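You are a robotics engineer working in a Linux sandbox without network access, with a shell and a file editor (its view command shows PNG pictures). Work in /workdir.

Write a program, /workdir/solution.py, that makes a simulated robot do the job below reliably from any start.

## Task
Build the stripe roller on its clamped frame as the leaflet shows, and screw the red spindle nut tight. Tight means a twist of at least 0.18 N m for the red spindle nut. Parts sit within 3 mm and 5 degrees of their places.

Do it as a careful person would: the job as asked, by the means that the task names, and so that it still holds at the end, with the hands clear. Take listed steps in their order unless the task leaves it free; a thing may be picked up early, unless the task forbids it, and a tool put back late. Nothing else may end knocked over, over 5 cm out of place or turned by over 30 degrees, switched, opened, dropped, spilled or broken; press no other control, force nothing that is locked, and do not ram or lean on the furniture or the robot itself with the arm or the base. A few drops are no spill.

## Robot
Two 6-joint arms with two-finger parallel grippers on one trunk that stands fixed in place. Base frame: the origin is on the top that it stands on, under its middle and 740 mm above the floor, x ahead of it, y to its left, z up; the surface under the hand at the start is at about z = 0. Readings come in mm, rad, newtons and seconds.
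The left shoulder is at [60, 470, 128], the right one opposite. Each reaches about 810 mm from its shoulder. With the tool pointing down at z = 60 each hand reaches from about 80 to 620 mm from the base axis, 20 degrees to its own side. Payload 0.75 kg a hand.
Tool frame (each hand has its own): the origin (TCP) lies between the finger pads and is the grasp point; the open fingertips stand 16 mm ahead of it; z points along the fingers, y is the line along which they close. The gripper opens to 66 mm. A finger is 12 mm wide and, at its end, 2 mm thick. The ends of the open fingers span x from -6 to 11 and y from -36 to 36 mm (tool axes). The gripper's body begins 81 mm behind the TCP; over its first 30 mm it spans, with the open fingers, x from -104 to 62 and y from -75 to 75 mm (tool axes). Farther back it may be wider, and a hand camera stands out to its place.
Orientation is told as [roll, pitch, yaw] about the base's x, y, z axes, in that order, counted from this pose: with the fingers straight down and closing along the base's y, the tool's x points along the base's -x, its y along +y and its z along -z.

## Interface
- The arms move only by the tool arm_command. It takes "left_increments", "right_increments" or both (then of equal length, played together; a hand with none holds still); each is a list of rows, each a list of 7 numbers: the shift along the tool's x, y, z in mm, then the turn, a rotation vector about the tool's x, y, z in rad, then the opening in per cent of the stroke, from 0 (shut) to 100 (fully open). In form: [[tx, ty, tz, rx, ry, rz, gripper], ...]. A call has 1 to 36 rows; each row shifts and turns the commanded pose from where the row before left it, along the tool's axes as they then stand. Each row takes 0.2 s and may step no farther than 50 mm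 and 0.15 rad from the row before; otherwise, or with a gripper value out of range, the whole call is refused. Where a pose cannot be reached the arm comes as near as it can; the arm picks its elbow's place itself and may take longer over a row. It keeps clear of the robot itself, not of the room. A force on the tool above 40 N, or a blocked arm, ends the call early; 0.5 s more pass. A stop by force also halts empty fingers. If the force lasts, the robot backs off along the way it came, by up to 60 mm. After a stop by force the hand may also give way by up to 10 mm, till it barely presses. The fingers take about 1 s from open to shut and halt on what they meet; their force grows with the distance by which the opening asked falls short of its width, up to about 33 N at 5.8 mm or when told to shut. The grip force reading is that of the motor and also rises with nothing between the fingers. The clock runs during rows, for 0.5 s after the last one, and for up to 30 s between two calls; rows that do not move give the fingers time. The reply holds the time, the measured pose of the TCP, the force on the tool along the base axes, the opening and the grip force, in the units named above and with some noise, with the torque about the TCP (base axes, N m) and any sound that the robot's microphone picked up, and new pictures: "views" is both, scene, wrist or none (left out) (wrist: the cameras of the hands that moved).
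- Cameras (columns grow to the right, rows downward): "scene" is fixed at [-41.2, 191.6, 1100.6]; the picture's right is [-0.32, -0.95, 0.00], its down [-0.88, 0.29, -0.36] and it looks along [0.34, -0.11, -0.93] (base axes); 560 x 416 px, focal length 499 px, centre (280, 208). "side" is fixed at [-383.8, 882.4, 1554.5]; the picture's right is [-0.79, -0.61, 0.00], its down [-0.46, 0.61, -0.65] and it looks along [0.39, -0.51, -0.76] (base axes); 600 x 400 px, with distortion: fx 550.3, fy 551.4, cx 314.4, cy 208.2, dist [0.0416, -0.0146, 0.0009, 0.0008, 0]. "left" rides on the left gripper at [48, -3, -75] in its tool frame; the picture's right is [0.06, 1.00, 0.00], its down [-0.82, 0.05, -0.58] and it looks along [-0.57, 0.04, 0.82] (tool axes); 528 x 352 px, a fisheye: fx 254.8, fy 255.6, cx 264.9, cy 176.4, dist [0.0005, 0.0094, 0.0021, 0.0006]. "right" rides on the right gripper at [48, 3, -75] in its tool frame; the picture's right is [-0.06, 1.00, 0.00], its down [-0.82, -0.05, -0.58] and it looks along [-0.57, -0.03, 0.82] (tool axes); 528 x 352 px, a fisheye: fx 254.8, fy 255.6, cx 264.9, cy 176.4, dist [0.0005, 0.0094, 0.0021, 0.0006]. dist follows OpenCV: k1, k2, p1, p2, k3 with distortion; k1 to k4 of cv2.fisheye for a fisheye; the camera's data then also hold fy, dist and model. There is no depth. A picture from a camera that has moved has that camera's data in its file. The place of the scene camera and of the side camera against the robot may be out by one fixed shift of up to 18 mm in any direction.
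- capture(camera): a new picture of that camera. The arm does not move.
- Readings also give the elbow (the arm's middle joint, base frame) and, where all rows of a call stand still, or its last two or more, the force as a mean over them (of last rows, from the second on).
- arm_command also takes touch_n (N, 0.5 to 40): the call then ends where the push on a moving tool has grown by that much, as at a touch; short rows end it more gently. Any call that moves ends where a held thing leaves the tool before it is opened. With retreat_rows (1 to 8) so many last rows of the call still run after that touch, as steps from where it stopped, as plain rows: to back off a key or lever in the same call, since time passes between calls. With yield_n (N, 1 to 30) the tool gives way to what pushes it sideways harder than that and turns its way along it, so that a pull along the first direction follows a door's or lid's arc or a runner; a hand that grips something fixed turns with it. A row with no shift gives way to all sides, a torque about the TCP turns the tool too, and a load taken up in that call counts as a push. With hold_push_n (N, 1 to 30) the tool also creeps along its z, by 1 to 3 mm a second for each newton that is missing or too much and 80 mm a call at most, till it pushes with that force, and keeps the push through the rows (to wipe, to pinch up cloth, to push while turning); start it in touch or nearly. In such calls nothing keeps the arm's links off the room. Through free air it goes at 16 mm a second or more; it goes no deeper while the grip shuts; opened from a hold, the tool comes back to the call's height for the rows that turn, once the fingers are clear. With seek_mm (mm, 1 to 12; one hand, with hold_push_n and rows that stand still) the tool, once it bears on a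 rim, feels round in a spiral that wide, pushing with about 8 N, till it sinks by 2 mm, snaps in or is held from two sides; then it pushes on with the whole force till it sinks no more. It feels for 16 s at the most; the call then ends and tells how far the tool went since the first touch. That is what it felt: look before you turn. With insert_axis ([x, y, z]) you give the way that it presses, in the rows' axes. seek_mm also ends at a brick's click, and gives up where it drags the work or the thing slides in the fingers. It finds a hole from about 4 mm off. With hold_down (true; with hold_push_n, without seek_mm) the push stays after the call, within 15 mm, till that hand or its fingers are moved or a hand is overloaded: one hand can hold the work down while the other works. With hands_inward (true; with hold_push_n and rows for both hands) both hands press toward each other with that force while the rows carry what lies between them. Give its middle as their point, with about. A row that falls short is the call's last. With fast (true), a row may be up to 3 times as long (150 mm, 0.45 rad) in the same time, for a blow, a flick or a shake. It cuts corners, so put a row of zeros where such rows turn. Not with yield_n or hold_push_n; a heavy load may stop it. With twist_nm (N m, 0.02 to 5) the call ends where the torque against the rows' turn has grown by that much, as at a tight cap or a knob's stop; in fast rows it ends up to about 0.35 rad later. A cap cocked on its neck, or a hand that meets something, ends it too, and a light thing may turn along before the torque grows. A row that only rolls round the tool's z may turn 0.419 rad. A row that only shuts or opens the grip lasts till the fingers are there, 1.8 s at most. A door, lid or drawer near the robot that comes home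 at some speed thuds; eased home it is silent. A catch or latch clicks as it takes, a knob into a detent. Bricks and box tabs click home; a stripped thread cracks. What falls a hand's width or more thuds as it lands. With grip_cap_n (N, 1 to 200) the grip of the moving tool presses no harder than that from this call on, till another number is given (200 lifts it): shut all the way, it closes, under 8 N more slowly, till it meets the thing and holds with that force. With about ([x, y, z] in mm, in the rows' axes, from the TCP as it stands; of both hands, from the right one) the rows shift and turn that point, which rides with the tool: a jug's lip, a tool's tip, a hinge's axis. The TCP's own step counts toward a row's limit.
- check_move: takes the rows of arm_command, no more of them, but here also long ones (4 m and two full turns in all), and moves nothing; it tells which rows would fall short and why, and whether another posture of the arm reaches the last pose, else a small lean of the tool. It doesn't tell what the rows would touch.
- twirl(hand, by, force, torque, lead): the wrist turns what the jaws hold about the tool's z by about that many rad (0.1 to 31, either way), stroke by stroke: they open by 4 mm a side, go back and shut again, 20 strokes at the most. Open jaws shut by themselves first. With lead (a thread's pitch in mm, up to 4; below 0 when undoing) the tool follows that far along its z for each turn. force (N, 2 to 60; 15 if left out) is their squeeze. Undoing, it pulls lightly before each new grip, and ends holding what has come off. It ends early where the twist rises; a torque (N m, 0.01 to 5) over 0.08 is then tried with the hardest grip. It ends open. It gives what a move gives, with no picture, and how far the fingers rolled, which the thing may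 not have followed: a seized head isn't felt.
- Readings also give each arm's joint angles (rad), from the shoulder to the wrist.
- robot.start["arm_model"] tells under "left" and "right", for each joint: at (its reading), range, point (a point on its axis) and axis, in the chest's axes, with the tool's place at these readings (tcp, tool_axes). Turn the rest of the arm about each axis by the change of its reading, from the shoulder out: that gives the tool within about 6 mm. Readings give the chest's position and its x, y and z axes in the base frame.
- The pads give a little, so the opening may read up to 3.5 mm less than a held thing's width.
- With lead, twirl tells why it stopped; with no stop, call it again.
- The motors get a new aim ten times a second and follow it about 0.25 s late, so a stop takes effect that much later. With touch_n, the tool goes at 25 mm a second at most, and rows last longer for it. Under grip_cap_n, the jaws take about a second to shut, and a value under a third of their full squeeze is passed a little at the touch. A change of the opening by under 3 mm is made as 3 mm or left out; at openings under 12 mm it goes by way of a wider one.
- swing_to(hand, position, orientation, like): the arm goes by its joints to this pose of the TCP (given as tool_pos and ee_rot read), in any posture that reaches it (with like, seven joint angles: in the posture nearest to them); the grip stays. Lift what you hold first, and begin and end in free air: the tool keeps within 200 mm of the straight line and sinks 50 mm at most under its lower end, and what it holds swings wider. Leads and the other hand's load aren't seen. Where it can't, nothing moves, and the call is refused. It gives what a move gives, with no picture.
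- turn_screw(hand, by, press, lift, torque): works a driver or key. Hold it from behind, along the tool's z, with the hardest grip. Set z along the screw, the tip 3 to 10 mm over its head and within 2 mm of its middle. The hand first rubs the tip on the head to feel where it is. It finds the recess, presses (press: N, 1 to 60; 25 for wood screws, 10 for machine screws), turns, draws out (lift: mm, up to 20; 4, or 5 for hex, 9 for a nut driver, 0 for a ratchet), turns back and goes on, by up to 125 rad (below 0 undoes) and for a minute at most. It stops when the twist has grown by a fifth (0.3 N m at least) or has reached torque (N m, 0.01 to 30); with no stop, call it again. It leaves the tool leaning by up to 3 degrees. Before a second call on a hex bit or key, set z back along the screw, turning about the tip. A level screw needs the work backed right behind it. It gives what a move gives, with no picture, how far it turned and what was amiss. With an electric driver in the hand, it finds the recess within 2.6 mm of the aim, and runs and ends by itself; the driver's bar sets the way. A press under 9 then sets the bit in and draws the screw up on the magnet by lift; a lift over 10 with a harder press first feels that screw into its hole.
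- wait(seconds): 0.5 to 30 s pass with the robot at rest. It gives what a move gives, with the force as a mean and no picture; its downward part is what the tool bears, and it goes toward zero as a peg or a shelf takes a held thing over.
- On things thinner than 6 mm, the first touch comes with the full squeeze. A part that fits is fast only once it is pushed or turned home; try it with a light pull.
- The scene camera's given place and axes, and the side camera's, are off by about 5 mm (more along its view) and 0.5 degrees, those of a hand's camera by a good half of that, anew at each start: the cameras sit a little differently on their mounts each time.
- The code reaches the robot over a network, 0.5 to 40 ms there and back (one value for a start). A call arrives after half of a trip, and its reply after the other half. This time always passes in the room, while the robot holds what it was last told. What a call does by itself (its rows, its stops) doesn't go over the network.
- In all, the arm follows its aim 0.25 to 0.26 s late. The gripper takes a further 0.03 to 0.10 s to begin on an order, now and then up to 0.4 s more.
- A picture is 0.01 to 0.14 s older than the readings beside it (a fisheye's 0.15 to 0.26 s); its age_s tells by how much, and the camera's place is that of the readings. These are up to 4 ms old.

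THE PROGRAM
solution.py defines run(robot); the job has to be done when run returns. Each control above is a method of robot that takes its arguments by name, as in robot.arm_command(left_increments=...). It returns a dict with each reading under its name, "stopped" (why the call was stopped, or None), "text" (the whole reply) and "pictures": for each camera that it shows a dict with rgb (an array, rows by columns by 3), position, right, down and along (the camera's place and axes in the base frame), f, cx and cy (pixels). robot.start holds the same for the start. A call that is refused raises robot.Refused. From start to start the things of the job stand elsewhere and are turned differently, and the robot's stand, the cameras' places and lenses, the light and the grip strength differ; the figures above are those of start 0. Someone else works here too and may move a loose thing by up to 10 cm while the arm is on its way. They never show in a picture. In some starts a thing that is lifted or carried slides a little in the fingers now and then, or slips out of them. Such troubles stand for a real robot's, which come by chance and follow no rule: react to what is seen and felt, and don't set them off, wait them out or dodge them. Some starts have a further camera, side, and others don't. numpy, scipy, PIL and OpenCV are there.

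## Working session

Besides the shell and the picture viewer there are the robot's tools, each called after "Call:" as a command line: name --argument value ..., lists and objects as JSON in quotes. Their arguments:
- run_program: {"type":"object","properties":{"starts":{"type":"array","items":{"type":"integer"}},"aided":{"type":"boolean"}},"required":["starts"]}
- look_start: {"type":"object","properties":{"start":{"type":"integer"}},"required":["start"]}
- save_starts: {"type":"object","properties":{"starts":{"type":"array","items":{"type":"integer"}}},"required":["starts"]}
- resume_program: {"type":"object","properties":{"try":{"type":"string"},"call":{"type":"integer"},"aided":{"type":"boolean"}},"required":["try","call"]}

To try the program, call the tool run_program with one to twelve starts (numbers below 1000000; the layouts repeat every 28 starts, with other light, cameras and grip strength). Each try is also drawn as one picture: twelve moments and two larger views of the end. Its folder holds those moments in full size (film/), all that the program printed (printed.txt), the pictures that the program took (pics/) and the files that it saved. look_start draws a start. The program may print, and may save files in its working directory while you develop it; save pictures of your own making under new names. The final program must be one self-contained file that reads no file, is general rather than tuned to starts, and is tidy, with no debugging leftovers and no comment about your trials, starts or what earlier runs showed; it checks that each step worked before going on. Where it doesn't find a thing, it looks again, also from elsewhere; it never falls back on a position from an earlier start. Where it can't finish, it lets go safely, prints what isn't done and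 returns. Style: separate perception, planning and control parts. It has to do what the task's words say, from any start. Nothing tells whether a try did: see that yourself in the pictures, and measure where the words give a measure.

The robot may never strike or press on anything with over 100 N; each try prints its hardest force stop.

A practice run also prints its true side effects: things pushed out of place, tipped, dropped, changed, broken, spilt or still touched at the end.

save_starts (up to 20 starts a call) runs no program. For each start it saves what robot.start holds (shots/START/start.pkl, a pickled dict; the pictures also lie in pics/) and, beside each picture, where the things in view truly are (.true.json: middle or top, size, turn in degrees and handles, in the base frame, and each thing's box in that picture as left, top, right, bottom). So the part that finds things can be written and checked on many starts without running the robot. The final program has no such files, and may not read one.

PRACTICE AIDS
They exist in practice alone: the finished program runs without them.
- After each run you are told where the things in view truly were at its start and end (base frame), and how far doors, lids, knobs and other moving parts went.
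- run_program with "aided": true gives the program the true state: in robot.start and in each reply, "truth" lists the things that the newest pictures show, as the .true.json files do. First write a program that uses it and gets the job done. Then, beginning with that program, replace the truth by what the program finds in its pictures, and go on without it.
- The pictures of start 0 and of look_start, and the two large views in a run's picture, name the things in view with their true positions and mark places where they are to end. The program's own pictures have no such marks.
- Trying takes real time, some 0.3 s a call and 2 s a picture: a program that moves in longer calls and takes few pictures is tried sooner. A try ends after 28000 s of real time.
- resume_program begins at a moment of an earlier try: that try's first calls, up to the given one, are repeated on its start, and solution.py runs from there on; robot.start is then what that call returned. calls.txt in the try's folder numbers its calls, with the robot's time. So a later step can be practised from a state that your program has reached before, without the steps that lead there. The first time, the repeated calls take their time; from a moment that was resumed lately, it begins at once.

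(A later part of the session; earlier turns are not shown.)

View /workdir/tmp/v.png

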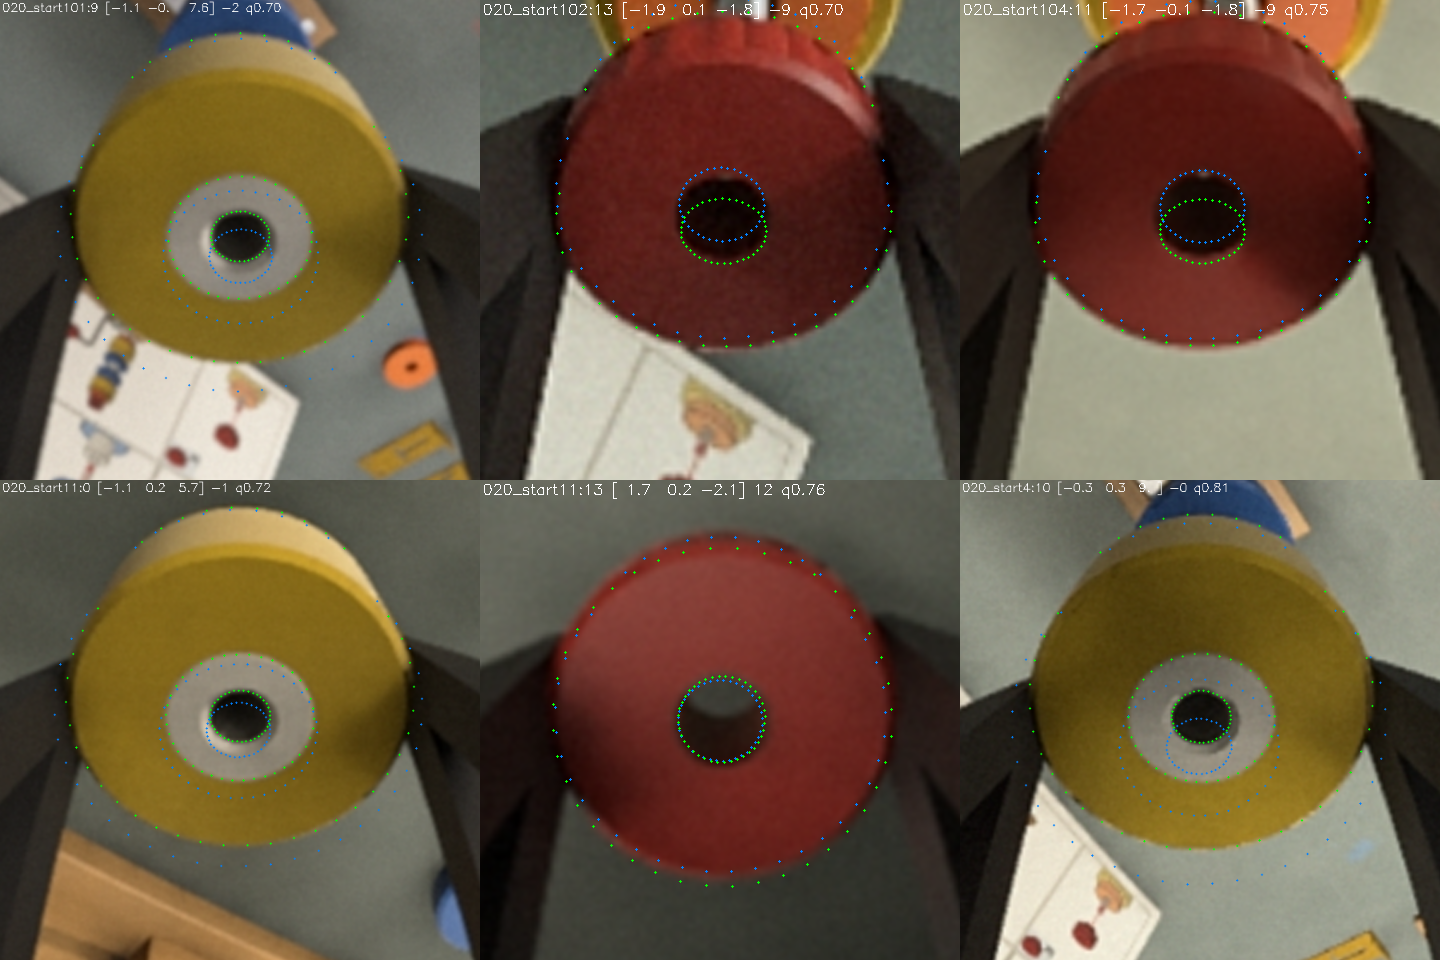

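```bash
cd /workdir && wc -l src/* && cat src/00_head* src/10_geometry*
```

```text
   67 src/00_head.py
  116 src/10_geometry.py
  509 src/20_perception.py
  273 src/30_model.py
  301 src/40_planning.py
  228 src/50_control.py
  420 src/60_job.py
 1914 total
"""Build the stripe roller on its clamped frame and screw the spindle nut tight.

Lengths are in mm and angles in rad, in the base frame unless said otherwise.
The file has five parts: geometry, perception, the model of the arms, planning and control.
"""
import heapq
import itertools
import math
from dataclasses import dataclass, field, replace

import cv2
import numpy as np
from scipy import ndimage
from scipy.spatial.transform import Rotation


@dataclass(frozen=True)
class Kind:
    """A sort of part: an upright cylinder with a bore. hue is its tint against the table."""
    name: str
    radius: float
    height: float
    bore: float
    hub: float = 0.0
    hue: float = None


ORANGE = Kind("orange end disc", 20.0, 10.0, 4.5, hue=-38.0)
YELLOW = Kind("wide yellow ring", 26.5, 26.0, 4.5, hub=11.0, hue=-80.0)
BLUE = Kind("narrow blue ring", 26.5, 13.0, 4.5, hub=11.0, hue=126.0)
BLACK = Kind("short black spacer", 13.0, 10.0, 4.5)
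WHITE = Kind("long white spacer", 13.0, 20.0, 4.5)
NUT = Kind("red spindle nut", 15.2, 16.0, 3.85, hue=0.0)
CHAMFER = 1.3
KINDS = (YELLOW, BLUE, ORANGE, NUT, WHITE, BLACK)

# The leaflet's order, from the collar up.
STEPS = (ORANGE, YELLOW, BLACK, BLUE, WHITE, BLUE, BLACK, YELLOW, ORANGE, NUT)

# The frame, along its board from the board's middle, and above the table.
BOARD_HALF = np.array([120.0, 35.5])
BOARD_TOP = 12.0
SPINDLE_ALONG = 80.5
SPINDLE_RADIUS = 4.0
COLLAR_TOP = 42.0
SPINDLE_SHOULDER = 178.0
THREAD_START = 187.5
SPINDLE_TOP = 199.0
HANDLE_ALONG = (-130.0, -16.0)
HANDLE_HEIGHT = 110.0

# A leaflet stands like a tent.
LEAFLET_HALF_WIDTH = 210.0
LEAFLET_DEPTH = 227.0
LEAFLET_HEIGHT = 312.0

# The part of the table where things are looked for: x from, x to, y from, y to.
WORK_AREA = (-10.0, 600.0, -690.0, 330.0)
NEAREST_WALL = 588.0

# The robot.
POST_FOOT, POST_FOOT_TOP = 48.0, 52.0
ARM_BASES = {"left": np.array([60.0, 470.0]), "right": np.array([60.0, -470.0])}
ARM_FOOT, ARM_FOOT_TOP = 107.0, 86.0
FINGERTIP = 16.0
FULL_OPENING = 66.0


# --------------------------------------------------------------------------------------
# Geometry
# --------------------------------------------------------------------------------------

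UP = np.array([0.0, 0.0, 1.0])
POINTING_DOWN = np.diag([-1.0, 1.0, -1.0])


def rotation(vector):
    """The matrix of a rotation vector."""
    x, y, z = vector
    angle = math.sqrt(x * x + y * y + z * z)
    if angle < 1e-12:
        return np.eye(3)
    x, y, z = x / angle, y / angle, z / angle
    c, s = math.cos(angle), math.sin(angle)
    t = 1.0 - c
    return np.array([[t * x * x + c, t * x * y - s * z, t * x * z + s * y],
                     [t * x * y + s * z, t * y * y + c, t * y * z - s * x],
                     [t * x * z - s * y, t * y * z + s * x, t * z * z + c]])


def rotation_vector(matrix):
    return Rotation.from_matrix(matrix).as_rotvec()


def turn_between(a, b):
    """The smallest rotation that takes one unit vector to another."""
    return rotation(unit(np.cross(a, b)) * math.acos(np.clip(a @ b, -1.0, 1.0)))


def orthonormal(matrix):
    u, _, vt = np.linalg.svd(matrix)
    return u @ vt


def unit(vectors):
    return vectors / np.maximum(np.linalg.norm(vectors, axis=-1, keepdims=True), 1e-9)


def at_height(xy, z):
    xy = np.asarray(xy, float)[..., :2]
    return np.concatenate([xy, np.broadcast_to(z, xy.shape[:-1])[..., None]], -1)


def heading(angle):
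    """Level unit vectors at these angles from the x axis."""
    return np.stack([np.cos(angle), np.sin(angle), np.zeros_like(angle)], -1)


def around(count):
    return heading(np.linspace(0.0, 2 * np.pi, count, endpoint=False))


def distance_xy(a, b):
    return float(np.hypot(a[0] - b[0], a[1] - b[1]))


@dataclass
class Pose:
    """A place and three axes (the columns of a matrix)."""
    position: np.ndarray
    axes: np.ndarray

    def to_world(self, points):
        return self.position + np.asarray(points, float) @ self.axes.T

    def to_local(self, points):
        return (np.asarray(points, float) - self.position) @ self.axes

    def carrying(self, local):
        return Pose(self.to_world(local.position), self.axes @ local.axes)

    def seeing(self, other):
        return Pose(self.to_local(other.position), self.axes.T @ other.axes)

    def shifted(self, shift):
        return Pose(self.position + shift, self.axes)


class Lens:
    """Turns points in a camera's axes into pixels, and pixels into rays."""

    def __init__(self, picture):
        self.focal = np.array([picture["f"], picture.get("fy", picture["f"])])
        self.centre = np.array([picture["cx"], picture["cy"]]) - 0.5
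        self.fisheye = picture.get("model") == "fisheye"
        self.k = np.array(picture.get("dist", [0.0] * 5), float)

    def _fisheye_gain(self, angle):
        k, t = self.k, angle * angle
        return 1 + t * (k[0] + t * (k[1] + t * (k[2] + t * k[3])))

    def pixels(self, points):
        if self.fisheye:
            off_axis = np.hypot(points[..., 0], points[..., 1]) + 1e-9
            angle = np.arctan2(off_axis, points[..., 2])
            flat = points[..., :2] * (angle * self._fisheye_gain(angle) / off_axis)[..., None]
        else:
            k = self.k
            x, y = (points[..., i] / np.maximum(points[..., 2], 1.0) for i in (0, 1))
            r = x * x + y * y
            gain = 1 + r * (k[0] + r * (k[1] + r * k[4]))
            flat = np.stack([x * gain + 2 * k[2] * x * y + k[3] * (r + 2 * x * x),
                             y * gain + k[2] * (r + 2 * y * y) + 2 * k[3] * x * y], -1)
        return flat * self.focal + self.centre

    def fisheye_rays(self, pixels):
        flat = (np.asarray(pixels, float) - self.centre) / self.focal
        seen = np.linalg.norm(flat, axis=-1, keepdims=True) + 1e-9
        angle = seen
        for _ in range(8):
            angle = seen / self._fisheye_gain(angle)
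        return np.concatenate([flat * np.sin(angle) / seen, np.cos(angle)], -1)
```

```bash
cd /workdir && cat src/20_perception*
```

```text
# --------------------------------------------------------------------------------------
# Perception
# --------------------------------------------------------------------------------------

GRID = 2.0
WOOD_HUE = -46.0


def told_place(picture):
    axes = np.column_stack([picture["right"], picture["down"], picture["along"]])
    return Pose(np.array(picture["position"], float), orthonormal(axes))


def table_grid(area, step):
    x0, x1, y0, y1 = area
    return np.stack(np.meshgrid(np.arange(x0, x1, step), np.arange(y0, y1, step),
                                indexing="ij"), -1)


def sample(image, pixels):
    """An image's values at these pixels, of any shape."""
    shape = pixels.shape[:-1]
    table = pixels.reshape(shape[0], -1, 2).astype(np.float32)
    values = cv2.remap(image, table, None, cv2.INTER_LINEAR, borderMode=cv2.BORDER_REPLICATE)
    return values.reshape(shape + image.shape[2:])


class View:
    """A picture with its camera's place. Colours are told against the table's own."""

    def __init__(self, picture, place):
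        self.lens = Lens(picture)
        self.place = place
        self.rgb = cv2.GaussianBlur(np.asarray(picture["rgb"], np.float32), (0, 0), 0.7)
        logs = np.log(self.rgb + 12.0)
        self.light = logs.mean(-1)
        tint = logs[..., [0, 2]] - logs[..., [1]]
        table_tint, self.table_light = self._table_tone(tint)
        self.tint = tint - table_tint
        self.saturation = np.linalg.norm(self.tint, axis=-1)
        self.hue = np.degrees(np.arctan2(self.tint[..., 1], self.tint[..., 0]))

    def _table_tone(self, tint):
        usual = np.array([0.0, -0.11], np.float32)
        points = at_height(table_grid((60, 480, -560, 250), 8.0), 0.0).reshape(-1, 3)
        pixels = self.pixels(points[self.shows(points)])
        if len(pixels) < 50:
            return usual, np.median(self.light)
        tints, light = sample(tint, pixels), sample(self.light, pixels)
        plain = np.linalg.norm(tints - usual, axis=-1) < 0.2
        plain &= light > np.percentile(light, 70) - 0.4
        if plain.sum() < 20:
            return usual, np.median(light)
        return np.median(tints[plain], 0), np.median(light[plain])

    def pixels(self, points):
        return self.lens.pixels(self.place.to_local(points))

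    def inside(self, pixels, margin=1.0):
        rows, columns = self.light.shape
        within = np.all((pixels > margin) & (pixels < [columns - 1 - margin, rows - 1 - margin]), -1)
        if self.lens.fisheye:
            within &= np.linalg.norm(pixels - self.lens.centre, axis=-1) < 0.5 * columns - margin
        return within

    def shows(self, points):
        return self.inside(self.pixels(points))

    def scale(self, point):
        """Pixels per mm at a point."""
        return self.lens.focal[0] / np.linalg.norm(point - self.place.position)

    def tinted(self, hue, spread=16.0):
        off = (self.hue - hue + 180.0) % 360.0 - 180.0
        return np.minimum(self.saturation, 0.6) * np.exp(-0.5 * (off / spread) ** 2)

    def looks_like_table(self):
        return (self.saturation < 0.1) & (np.abs(self.light - self.table_light + 0.15) < 0.45)


# ---- Fitting outlines to edges

FAINT_EDGE = 4.0


@dataclass
class Fit:
    """The fitted numbers and, for each point of the outline, how well an edge runs along it."""
    values: np.ndarray
    support: np.ndarray


def nearest_edges(image, pixels, normals, reach):
    """How far along each normal the strongest near edge lies, and how strong it is."""
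    steps = np.arange(-reach - 1.0, reach + 1.01, 0.5)
    profiles = sample(image, pixels[:, None] + normals[:, None] * steps[None, :, None])
    slopes = np.linalg.norm(profiles[:, 2:] - profiles[:, :-2], axis=-1)
    steps = steps[1:-1]
    best = np.argmax(slopes * np.exp(-0.5 * (steps / reach) ** 2), 1).clip(1, len(steps) - 2)
    before, peak, after = (slopes[np.arange(len(pixels)), best + i] for i in (-1, 0, 1))
    between = 0.5 * (before - after) / np.minimum(before - 2 * peak + after, -1e-6)
    return steps[best] + 0.5 * between.clip(-1, 1), peak


def edge_agreement(image, pixels, normals):
    """1 where a clear edge runs square to the normal, -1 where it runs along it, 0 for none."""
    across, along = (((sample(image, pixels + 0.5 * way) - sample(image, pixels - 0.5 * way)) ** 2).sum(-1)
                     for way in (normals, normals[:, ::-1] * [-1, 1]))
    return (across - along) / (across + along + FAINT_EDGE ** 2)


def fit_outline(view, outline, guess, spread, reach):
    """Fit outline(values), pairs of pixels close together along it, to the picture's edges.

    spread tells how far each value may be from its guess; reach is the first search in pixels.
    """
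    guess, spread = np.asarray(guess, float), np.asarray(spread, float)
    values = guess.copy()
    for width in (reach, max(0.6 * reach, 1.5), max(0.3 * reach, 1.5), 1.5):
        pixels, onward = outline(values)
        normals = unit(onward - pixels)[:, ::-1] * [-1, 1]
        offsets, strength = nearest_edges(view.rgb, pixels, normals, width)
        agreement = edge_agreement(view.rgb, pixels + normals * offsets[:, None], normals)
        agreement = agreement * view.inside(pixels)
        trust = np.maximum(agreement, 0.0) ** 2 * np.minimum(strength / (4 * FAINT_EDGE), 1.0)
        slopes = np.stack([((outline(values + 0.01 * step)[0] - pixels) * normals).sum(1) / 0.01
                           for step in np.diag(spread)], 1)
        change = np.zeros(len(values))
        for _ in range(4):
            weights = 3.0 * trust / (1 + ((offsets - slopes @ change) / (0.3 * width)) ** 2)
            change = np.linalg.solve(slopes.T @ (slopes * weights[:, None]) + np.eye(len(values)),
                                     slopes.T @ (weights * offsets) - (values - guess) / spread)
        values += change * spread
    return Fit(values, agreement * (np.abs(offsets - slopes @ change) < 1.0))


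RIM_POINTS = 40


def part_edges(kind, top, eye, close_up):
    """Pairs of points, in the part's own axes, on the circles that show as edges from eye.

    With them come the ways up the chamfers of the rim and of the bore, on which the edge may lie anywhere.
    Close up, the near side of the upper rim shows as two edges, and the lower rim takes its place.
    """
    spokes = around(RIM_POINTS)
    near_side = spokes @ top.to_local(eye) > 1.3 * kind.radius
    upper, lower = (spokes * kind.radius - depth * UP for depth in (CHAMFER, kind.height - CHAMFER))
    lowered = near_side[:, None] & close_up
    circles = [np.where(lowered, lower, upper), spokes * kind.bore - CHAMFER * UP]
    circles += [spokes * kind.hub] * bool(kind.hub) + [lower[near_side]] * (not close_up)
    points = np.vstack(circles)
    chamfers = np.zeros((2, *points.shape))
    chamfers[0, :RIM_POINTS] = CHAMFER * (UP - spokes) * ~lowered
    chamfers[1, RIM_POINTS:2 * RIM_POINTS] = CHAMFER * (UP + spokes * (kind is not NUT))
    return [np.stack([ways, ways @ rotation(0.01 * UP).T], -3) for ways in (points, chamfers)]


def fit_part(view, kind, top_of, guess, spread, reach):
    """Fit a part whose top face has the pose top_of(values); gives that pose, its rim's support and a quality."""
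    top = top_of(np.asarray(guess, float))
    edges, chamfers = part_edges(kind, top, view.place.position, view.scale(top.position) > 2.2)

    def outline(values):
        return view.pixels(top_of(values[2:]).to_world(edges + np.tensordot(values[:2], chamfers, 1)))

    fit = fit_outline(view, outline, (0.2, 0.3, *guess), (0.15, 0.25, *spread), reach)
    rim, bore = fit.support[:2 * RIM_POINTS].reshape(2, -1).mean(1).clip(0, 1)
    return top_of(fit.values[2:]), rim, math.sqrt(rim * min(rim, bore + 0.15))


# ---- The frame, the leaflets and the wall


@dataclass
class Footprint:
    """A place on the table with a heading."""
    middle: np.ndarray
    yaw: float

    def pose(self):
        return Pose(at_height(self.middle, 0.0), rotation(self.yaw * UP))


def evidence_map(views, evidence, grid, height):
    """The mean of what the views say, from -1 to 1, about each place of a level plane."""
    total, count = 0.0, 1e-3
    for view in views:
        pixels = view.pixels(at_height(grid, height))
        said = sample(evidence(view).astype(np.float32), pixels) * view.inside(pixels)
        total, count = total + said, count + np.abs(said)
    return (total / np.maximum(count, 1.0)).astype(np.float32)


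def best_placing(plane, grid, yaws, pattern):
    """The score and the footprint at which a pattern, drawn at the heading 0, best fits a map."""
    cells = at_height(table_grid((-240, 241, -240, 241), grid[1, 0, 0] - grid[0, 0, 0]), 0.0)
    best = (-np.inf, None)
    for yaw in yaws:
        along, across, _ = np.moveaxis(cells @ rotation(yaw * UP), -1, 0)
        kernel = pattern(along, across).astype(np.float32)
        scores = cv2.filter2D(plane, -1, kernel / np.abs(kernel).sum(), borderType=cv2.BORDER_CONSTANT)
        cell = np.unravel_index(scores.argmax(), scores.shape)
        if scores[cell] > best[0]:
            best = (float(scores[cell]), Footprint(grid[cell], yaw))
    return best


def wood_or_table(view):
    return np.clip(view.tinted(WOOD_HUE, 11.0) / 0.2, 0, 1) - view.looks_like_table()


def board_pattern(along, across):
    beyond = np.maximum(np.abs(along) - BOARD_HALF[0], np.abs(across) - BOARD_HALF[1])
    return np.clip(-beyond / 2.0, -1, 1) * (beyond < 20)


def board_edges(board, eye):
    """Pairs of points on the board's silhouette, in its own axes."""
    eye = board.pose().to_local(eye)
    edges = []
    for axis, count in ((0, 16), (1, 40)):
        for side in (-1, 1):
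            points = np.zeros((2, count, 3))
            points[..., axis] = side * BOARD_HALF[axis]
            points[..., 1 - axis] = np.linspace(-0.95, 0.95, count) * BOARD_HALF[1 - axis] + [[0], [1]]
            points[..., 2] = 0.0 if side * eye[axis] > BOARD_HALF[axis] else BOARD_TOP
            edges.append(points)
    return np.concatenate(edges, 1)


def fit_board(view, board):
    edges = board_edges(board, view.place.position)
    return fit_outline(view, lambda v: view.pixels(Footprint(v[:2], v[2]).pose().to_world(edges)),
                       [*board.middle, board.yaw], (4.0, 4.0, 0.03),
                       max(2.0, 4.0 * view.scale(at_height(board.middle, 0.0))))


def find_frame(views):
    """The board's footprint, headed from the handle toward the spindle; None if not seen."""
    grid = table_grid(WORK_AREA, 4.0)
    score, board = best_placing(evidence_map(views, wood_or_table, grid, BOARD_TOP), grid,
                                np.radians(np.arange(0, 180, 3)), board_pattern)
    if score < 0.45:
        return None
    fits = sorted((fit_board(view, board) for view in views), key=lambda fit: -fit.support.mean())
    x, y, yaw = np.median([fit.values for fit in fits[:3]], 0)
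    handle = np.linspace([HANDLE_ALONG[0], 0, HANDLE_HEIGHT], [HANDLE_ALONG[1], 0, HANDLE_HEIGHT], 20)
    handle = handle[:, None] + np.outer(np.arange(-24, 25, 8), [0, 1, 0])

    def redness(board):
        line = board.pose().to_world(handle)
        return sum(sample(view.tinted(NUT.hue), view.pixels(line)).mean() for view in views)

    return max((Footprint(np.array([x, y]), yaw + turn) for turn in (0.0, np.pi)), key=redness)


def paper_or_table(view):
    brighter = np.clip((view.light - view.table_light - 0.2) / 0.1, -1, 1)
    return brighter * (view.saturation < 0.16) * (view.light > view.table_light - 0.6)


def leaflet_pattern(along, across):
    beyond = np.maximum(-along, np.abs(across) - LEAFLET_HALF_WIDTH)
    return np.clip(-beyond / 2.0, -1, 1) * (beyond < 28) * (along < 28)


def slide_to_ends(views, leaflet):
    """The leaflet moved along its front edge to where both slanting sides of its face show."""
    shifts = np.arange(-90.0, 91.0, 1.5)
    slant = np.outer(np.linspace(0.02, 0.45, 24), [0.5 * LEAFLET_DEPTH, 0.0, LEAFLET_HEIGHT])
    score = np.zeros(len(shifts))
    for view, side in itertools.product(views, (-1, 1)):
        inner, outer = (view.pixels(leaflet.pose().to_world(
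            slant + np.outer(shifts + side * (LEAFLET_HALF_WIDTH + step), [0, 1, 0])[:, None])) for step in (-4, 4))
        paper = sample(view.light, inner) > view.table_light + 0.2
        step = (sample(view.light, inner) - sample(view.light, outer)).clip(-0.3, 0.3)
        score += (step * paper * view.inside(outer)).mean(1)
    shift = shifts[ndimage.gaussian_filter1d(score, 2.0).argmax()]
    return Footprint(leaflet.pose().to_world([0.0, shift, 0.0])[:2], leaflet.yaw)


def find_leaflets(views):
    """The middles of the leaflets' front edges, headed away from the robot."""
    grid = table_grid((380, 620, -700, 800), 4.0)
    plane = evidence_map(views, paper_or_table, grid, 0.0)
    found = []
    for _ in range(2):
        score, leaflet = best_placing(plane, grid, np.radians(np.arange(-24, 25, 1.5)), leaflet_pattern)
        if score < 0.15:
            break
        leaflet = slide_to_ends(views, leaflet)
        if all(abs(leaflet.middle[1] - other.middle[1]) > 2 * LEAFLET_HALF_WIDTH for other in found):
            found.append(leaflet)
        plane[np.abs(grid[..., 1] - leaflet.middle[1]) < LEAFLET_HALF_WIDTH + 40] = 0.0
    return found


def find_wall(views):
    """How far to the right the wall stands, by the dark seam where it meets the table; None if not seen."""
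    grid = table_grid((180, 560, -760, -570), 2.0)
    darkness = 0.0
    for view in views:
        near, seam, far = (view.pixels(at_height(grid + [0.0, step], 0.0)) for step in (9.0, 0.0, -9.0))
        shown = view.inside(near) & view.inside(far)
        steps = [(sample(view.light, side) - sample(view.light, seam)).clip(-0.1, 0.1) for side in (near, far)]
        darkness += np.maximum((np.array(steps) * shown).mean(1).min(0), 0.0)
    return -grid[0, darkness.argmax(), 1] if darkness.max() > 0.04 else None


@dataclass
class Layout:
    """Where the fixed things stand. Until it is seen, the wall is taken to be close by the arm's base."""
    frame: Footprint = None
    leaflets: list = field(default_factory=list)
    wall: float = NEAREST_WALL

    def is_open_table(self, xy):
        points = at_height(xy, 0.0)
        free = np.linalg.norm(points, axis=-1) > POST_FOOT
        for base in ARM_BASES.values():
            free &= np.linalg.norm(points[..., :2] - base, axis=-1) > ARM_FOOT
        if self.frame:
            free &= np.any(np.abs(self.frame.pose().to_local(points)[..., :2]) > BOARD_HALF, -1)
        for leaflet in self.leaflets:
            along, across, _ = np.moveaxis(leaflet.pose().to_local(points), -1, 0)
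            free &= (along < 0) | (np.abs(across) > LEAFLET_HALF_WIDTH + 0.6 * along)
        return free


# ---- Parts on the table

CLEAR_SIGHTING = 0.5


@dataclass
class Sighting:
    """A part seen upright; top is the middle of its top face."""
    kind: Kind
    top: np.ndarray
    contrast: float
    quality: float


def roundness(view, kind, grid):
    """How well the edges round each place of the grid run along this kind's circles."""
    plane = sample(view.rgb, view.pixels(at_height(grid, kind.height)))
    dx, dy = (cv2.Sobel(plane, -1, order, 1 - order, scale=0.125) for order in (0, 1))
    energy = (dx * dx + dy * dy).sum(-1) + FAINT_EDGE ** 2
    doubled = ((dx * dx - dy * dy).sum(-1) / energy, (2 * dx * dy).sum(-1) / energy)
    x, y = np.moveaxis(table_grid((-30, 31, -30, 31), GRID), -1, 0)
    rings = [np.exp(-0.5 * ((np.hypot(x, y) - radius) / 1.2) ** 2)
             for radius in (kind.radius, kind.hub or kind.bore)]
    circles = sum(0.5 * ring / ring.sum() for ring in rings)
    return sum(cv2.filter2D(edges, -1, circles * wave(2 * np.arctan2(y, x)))
               for edges, wave in zip(doubled, (np.cos, np.sin)))


def has_tone(view, kind, top):
    """Whether a top face here has this kind's colour."""
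    face = view.pixels(top + around(24) * 0.5 * (kind.radius + max(kind.hub, kind.bore)))
    if kind.hue is not None:
        return np.percentile(sample(view.tinted(kind.hue), face), 35) > 0.13
    beside = view.pixels(top + around(24) * (kind.radius + 5.0))
    brighter = np.median(sample(view.light, face)) - np.median(sample(view.light, beside))
    grey = all(np.median(sample(view.saturation, ring)) < 0.18 for ring in (face, beside))
    return grey and (brighter > 0.22) == (kind is WHITE)


def looks_bare(view, kind, top):
    """Whether the bare table shows where a part's top face would be."""
    face = top + around(24) * 0.7 * kind.radius
    table = sample(view.looks_like_table().astype(np.float32), view.pixels(face))
    return view.shows(face).all() and table.mean() > 0.85


def fit_standing(view, kind, guess, reach=3.0):
    """The middle of an upright part's top face, at the height of the guess, and the quality."""
    eye = view.place.position
    top, _, quality = fit_part(
        view, kind, lambda v: Pose(eye + (at_height(v, guess[2]) - eye) * (1 + v[2]), np.eye(3)),
        (guess[0], guess[1], 0.0), (4.0, 4.0, 0.02), max(2.0, reach * view.scale(guess)))
    ray = top.position - eye
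    return eye + ray * (guess[2] - eye[2]) / ray[2], quality


def find_parts(view, layout):
    """The parts that stand upright on the open table."""
    eye = view.place.position
    sight = 1.4 * eye[2]
    area = (max(WORK_AREA[0], eye[0] - sight), min(WORK_AREA[1], eye[0] + sight),
            max(WORK_AREA[2], eye[1] - sight), min(WORK_AREA[3], eye[1] + sight))
    if area[1] - area[0] < 20 or area[3] - area[2] < 20:
        return []
    grid = table_grid(area, GRID)
    shown = view.shows(at_height(grid, 10.0)) & layout.is_open_table(grid)
    shown &= np.linalg.norm(grid - eye[:2], axis=-1) < sight
    found = []
    for kind in KINDS:
        score = roundness(view, kind, grid) * shown
        for cell in np.argwhere((score == ndimage.maximum_filter(score, 9)) & (score > 0.38)):
            guess = at_height(grid[tuple(cell)], kind.height)
            if has_tone(view, kind, guess):
                top, quality = fit_standing(view, kind, guess)
                in_shadow = score[tuple(cell)] > (0.46 if kind is BLACK else 0.65) and view.scale(top) > 1.3
                if quality > (0.25 if in_shadow else CLEAR_SIGHTING) and has_tone(view, kind, top):
                    found.append(Sighting(kind, top, float(score[tuple(cell)]), quality))
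    found.sort(key=lambda seen: -seen.quality * seen.kind.radius ** 0.3)
    return [seen for rank, seen in enumerate(found)
            if all(distance_xy(seen.top, other.top) > other.kind.radius for other in found[:rank])]


# ---- The hand's own fingertips

# The open finger's silhouette in the tool's axes: near flank, two corners, far flank.
FINGER_OUTLINE = np.array([[12.9, 40.0, -3.0], [8.8, 33.0, 16.0], [-1.7, 33.0, 16.0], [-4.9, 33.0, -3.0]])


def find_fingertips(view):
    """For a view placed in the tool's axes: each fingertip's place and the ray it is seen on."""
    seen = []
    for side in (-1, 1):
        corners = FINGER_OUTLINE * [1, side, 1]
        share = np.linspace(0.15, 0.85, 12)[:, None] + np.array([0.0, 0.01])[:, None, None]
        edges = view.pixels(np.concatenate([a + share * (b - a) for a, b in zip(corners, corners[1:])], 1))
        outward = unit(edges[1] - edges[0])[:, ::-1] * [-side, side]
        shifts = table_grid((-26, 27, -26, 27), 1.0).reshape(-1, 1, 2)
        step = (sample(view.light, edges[0] + shifts + 2 * outward)
                - sample(view.light, edges[0] + shifts - 2 * outward))
        guess = shifts[step.clip(-0.3, 0.3).mean(1).argmax(), 0]
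        fit = fit_outline(view, lambda shift: edges + shift, guess, (2.0, 2.0), 2.0)
        if fit.support.reshape(3, -1).mean(1).min() > 0.6:
            tip = corners[1:3].mean(0)
            seen.append((tip, view.lens.fisheye_rays(view.pixels(tip) + fit.values)))
    return seen


# ---- The spindle


def spindle_profile(view, xy, offsets):
    """The way square to the line of sight, and how clearly the shaft shows at offsets along it."""
    sideways = np.cross(UP, unit((at_height(xy, 0.0) - view.place.position) * [1, 1, 0]))
    shaft = at_height(np.tile(xy, (48, 1)), np.linspace(SPINDLE_SHOULDER - 75, SPINDLE_SHOULDER - 4, 48))

    def edge(at):
        sides = [sample(view.rgb, view.pixels(shaft + (at + step)[:, None, None] * sideways))
                 for step in (-0.3, 0.3)]
        stretches = (sides[1] - sides[0]).reshape(len(at), 6, -1, 3).mean(2)
        return np.sqrt(np.linalg.norm(stretches, axis=-1)).mean(1)

    return sideways[:2], np.sqrt(edge(offsets - SPINDLE_RADIUS) * edge(offsets + SPINDLE_RADIUS))


def find_spindle(views, guess):
    """Where the spindle stands, from its outline in views from several sides; None if unclear."""
    offsets = np.arange(-10.0, 10.01, 0.1)
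    shifts = table_grid((-7, 7, -7, 7), 0.1).reshape(-1, 2)
    scores = []
    for view in views:
        sideways, profile = spindle_profile(view, guess, offsets)
        scores.append(np.interp(shifts @ sideways, offsets, profile / np.median(profile)))
    best = np.mean(scores, 0).argmax()
    return guess + shifts[best] if np.median(scores, 0)[best] > 1.3 else None



# ---- Parts in the hand and on the spindle


def find_held(view, kind, expected):
    """For a view placed in the tool's axes: the pose of the held part's top face, or None."""
    def top_of(values):
        return Pose(expected.position + values[:3], rotation([0.0, values[3], 0.0]) @ expected.axes)

    reach = 3.0 * view.scale(expected.position)
    best, best_quality = None, 0.45
    for guesses in ([(0, 0, 0)], itertools.product((-6, 0, 6), (-4, 2, 8), (-0.25, 0.0, 0.25))):
        for x, z, lean in guesses:
            top, _, quality = fit_part(view, kind, top_of, (x, 0.0, z, lean), (3.0, 1.5, 3.0, 0.03), reach)
            if quality > best_quality:
                best, best_quality = top, quality
        if best_quality > 0.7:
            break
    return best, best_quality


def tone_share(view, kind, top):
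    """The share of a top face, on the spindle, that has this kind's tone."""
    inner = max(kind.hub, kind.bore + CHAMFER) + 1.0
    face = view.pixels(top + np.linspace(inner, kind.radius - 2.0, 4)[:, None, None] * around(24))
    if kind.hue is not None:
        return np.mean(sample(view.tinted(kind.hue), face) > 0.2)
    bright = sample(view.light, face) > view.table_light - 0.1
    return np.mean((sample(view.saturation, face) < 0.25) & (bright == (kind is WHITE)))


def find_on_spindle(view, kind, xy, heights):
    """The height of the top face of a part on the spindle, searched near these heights, and how sure that is."""
    found = []
    for height in heights:
        guess = at_height(xy, height)
        top, rim, _ = fit_part(view, kind, lambda top: Pose(top, np.eye(3)), guess, (0.7, 0.7, 3.0),
                               2.0 * view.scale(guess))
        near = distance_xy(top.position, xy) < 3.0
        found.append((near * rim * tone_share(view, kind, top.position), top.position[2]))
    sureness, height = max(found)
    return height, sureness
```

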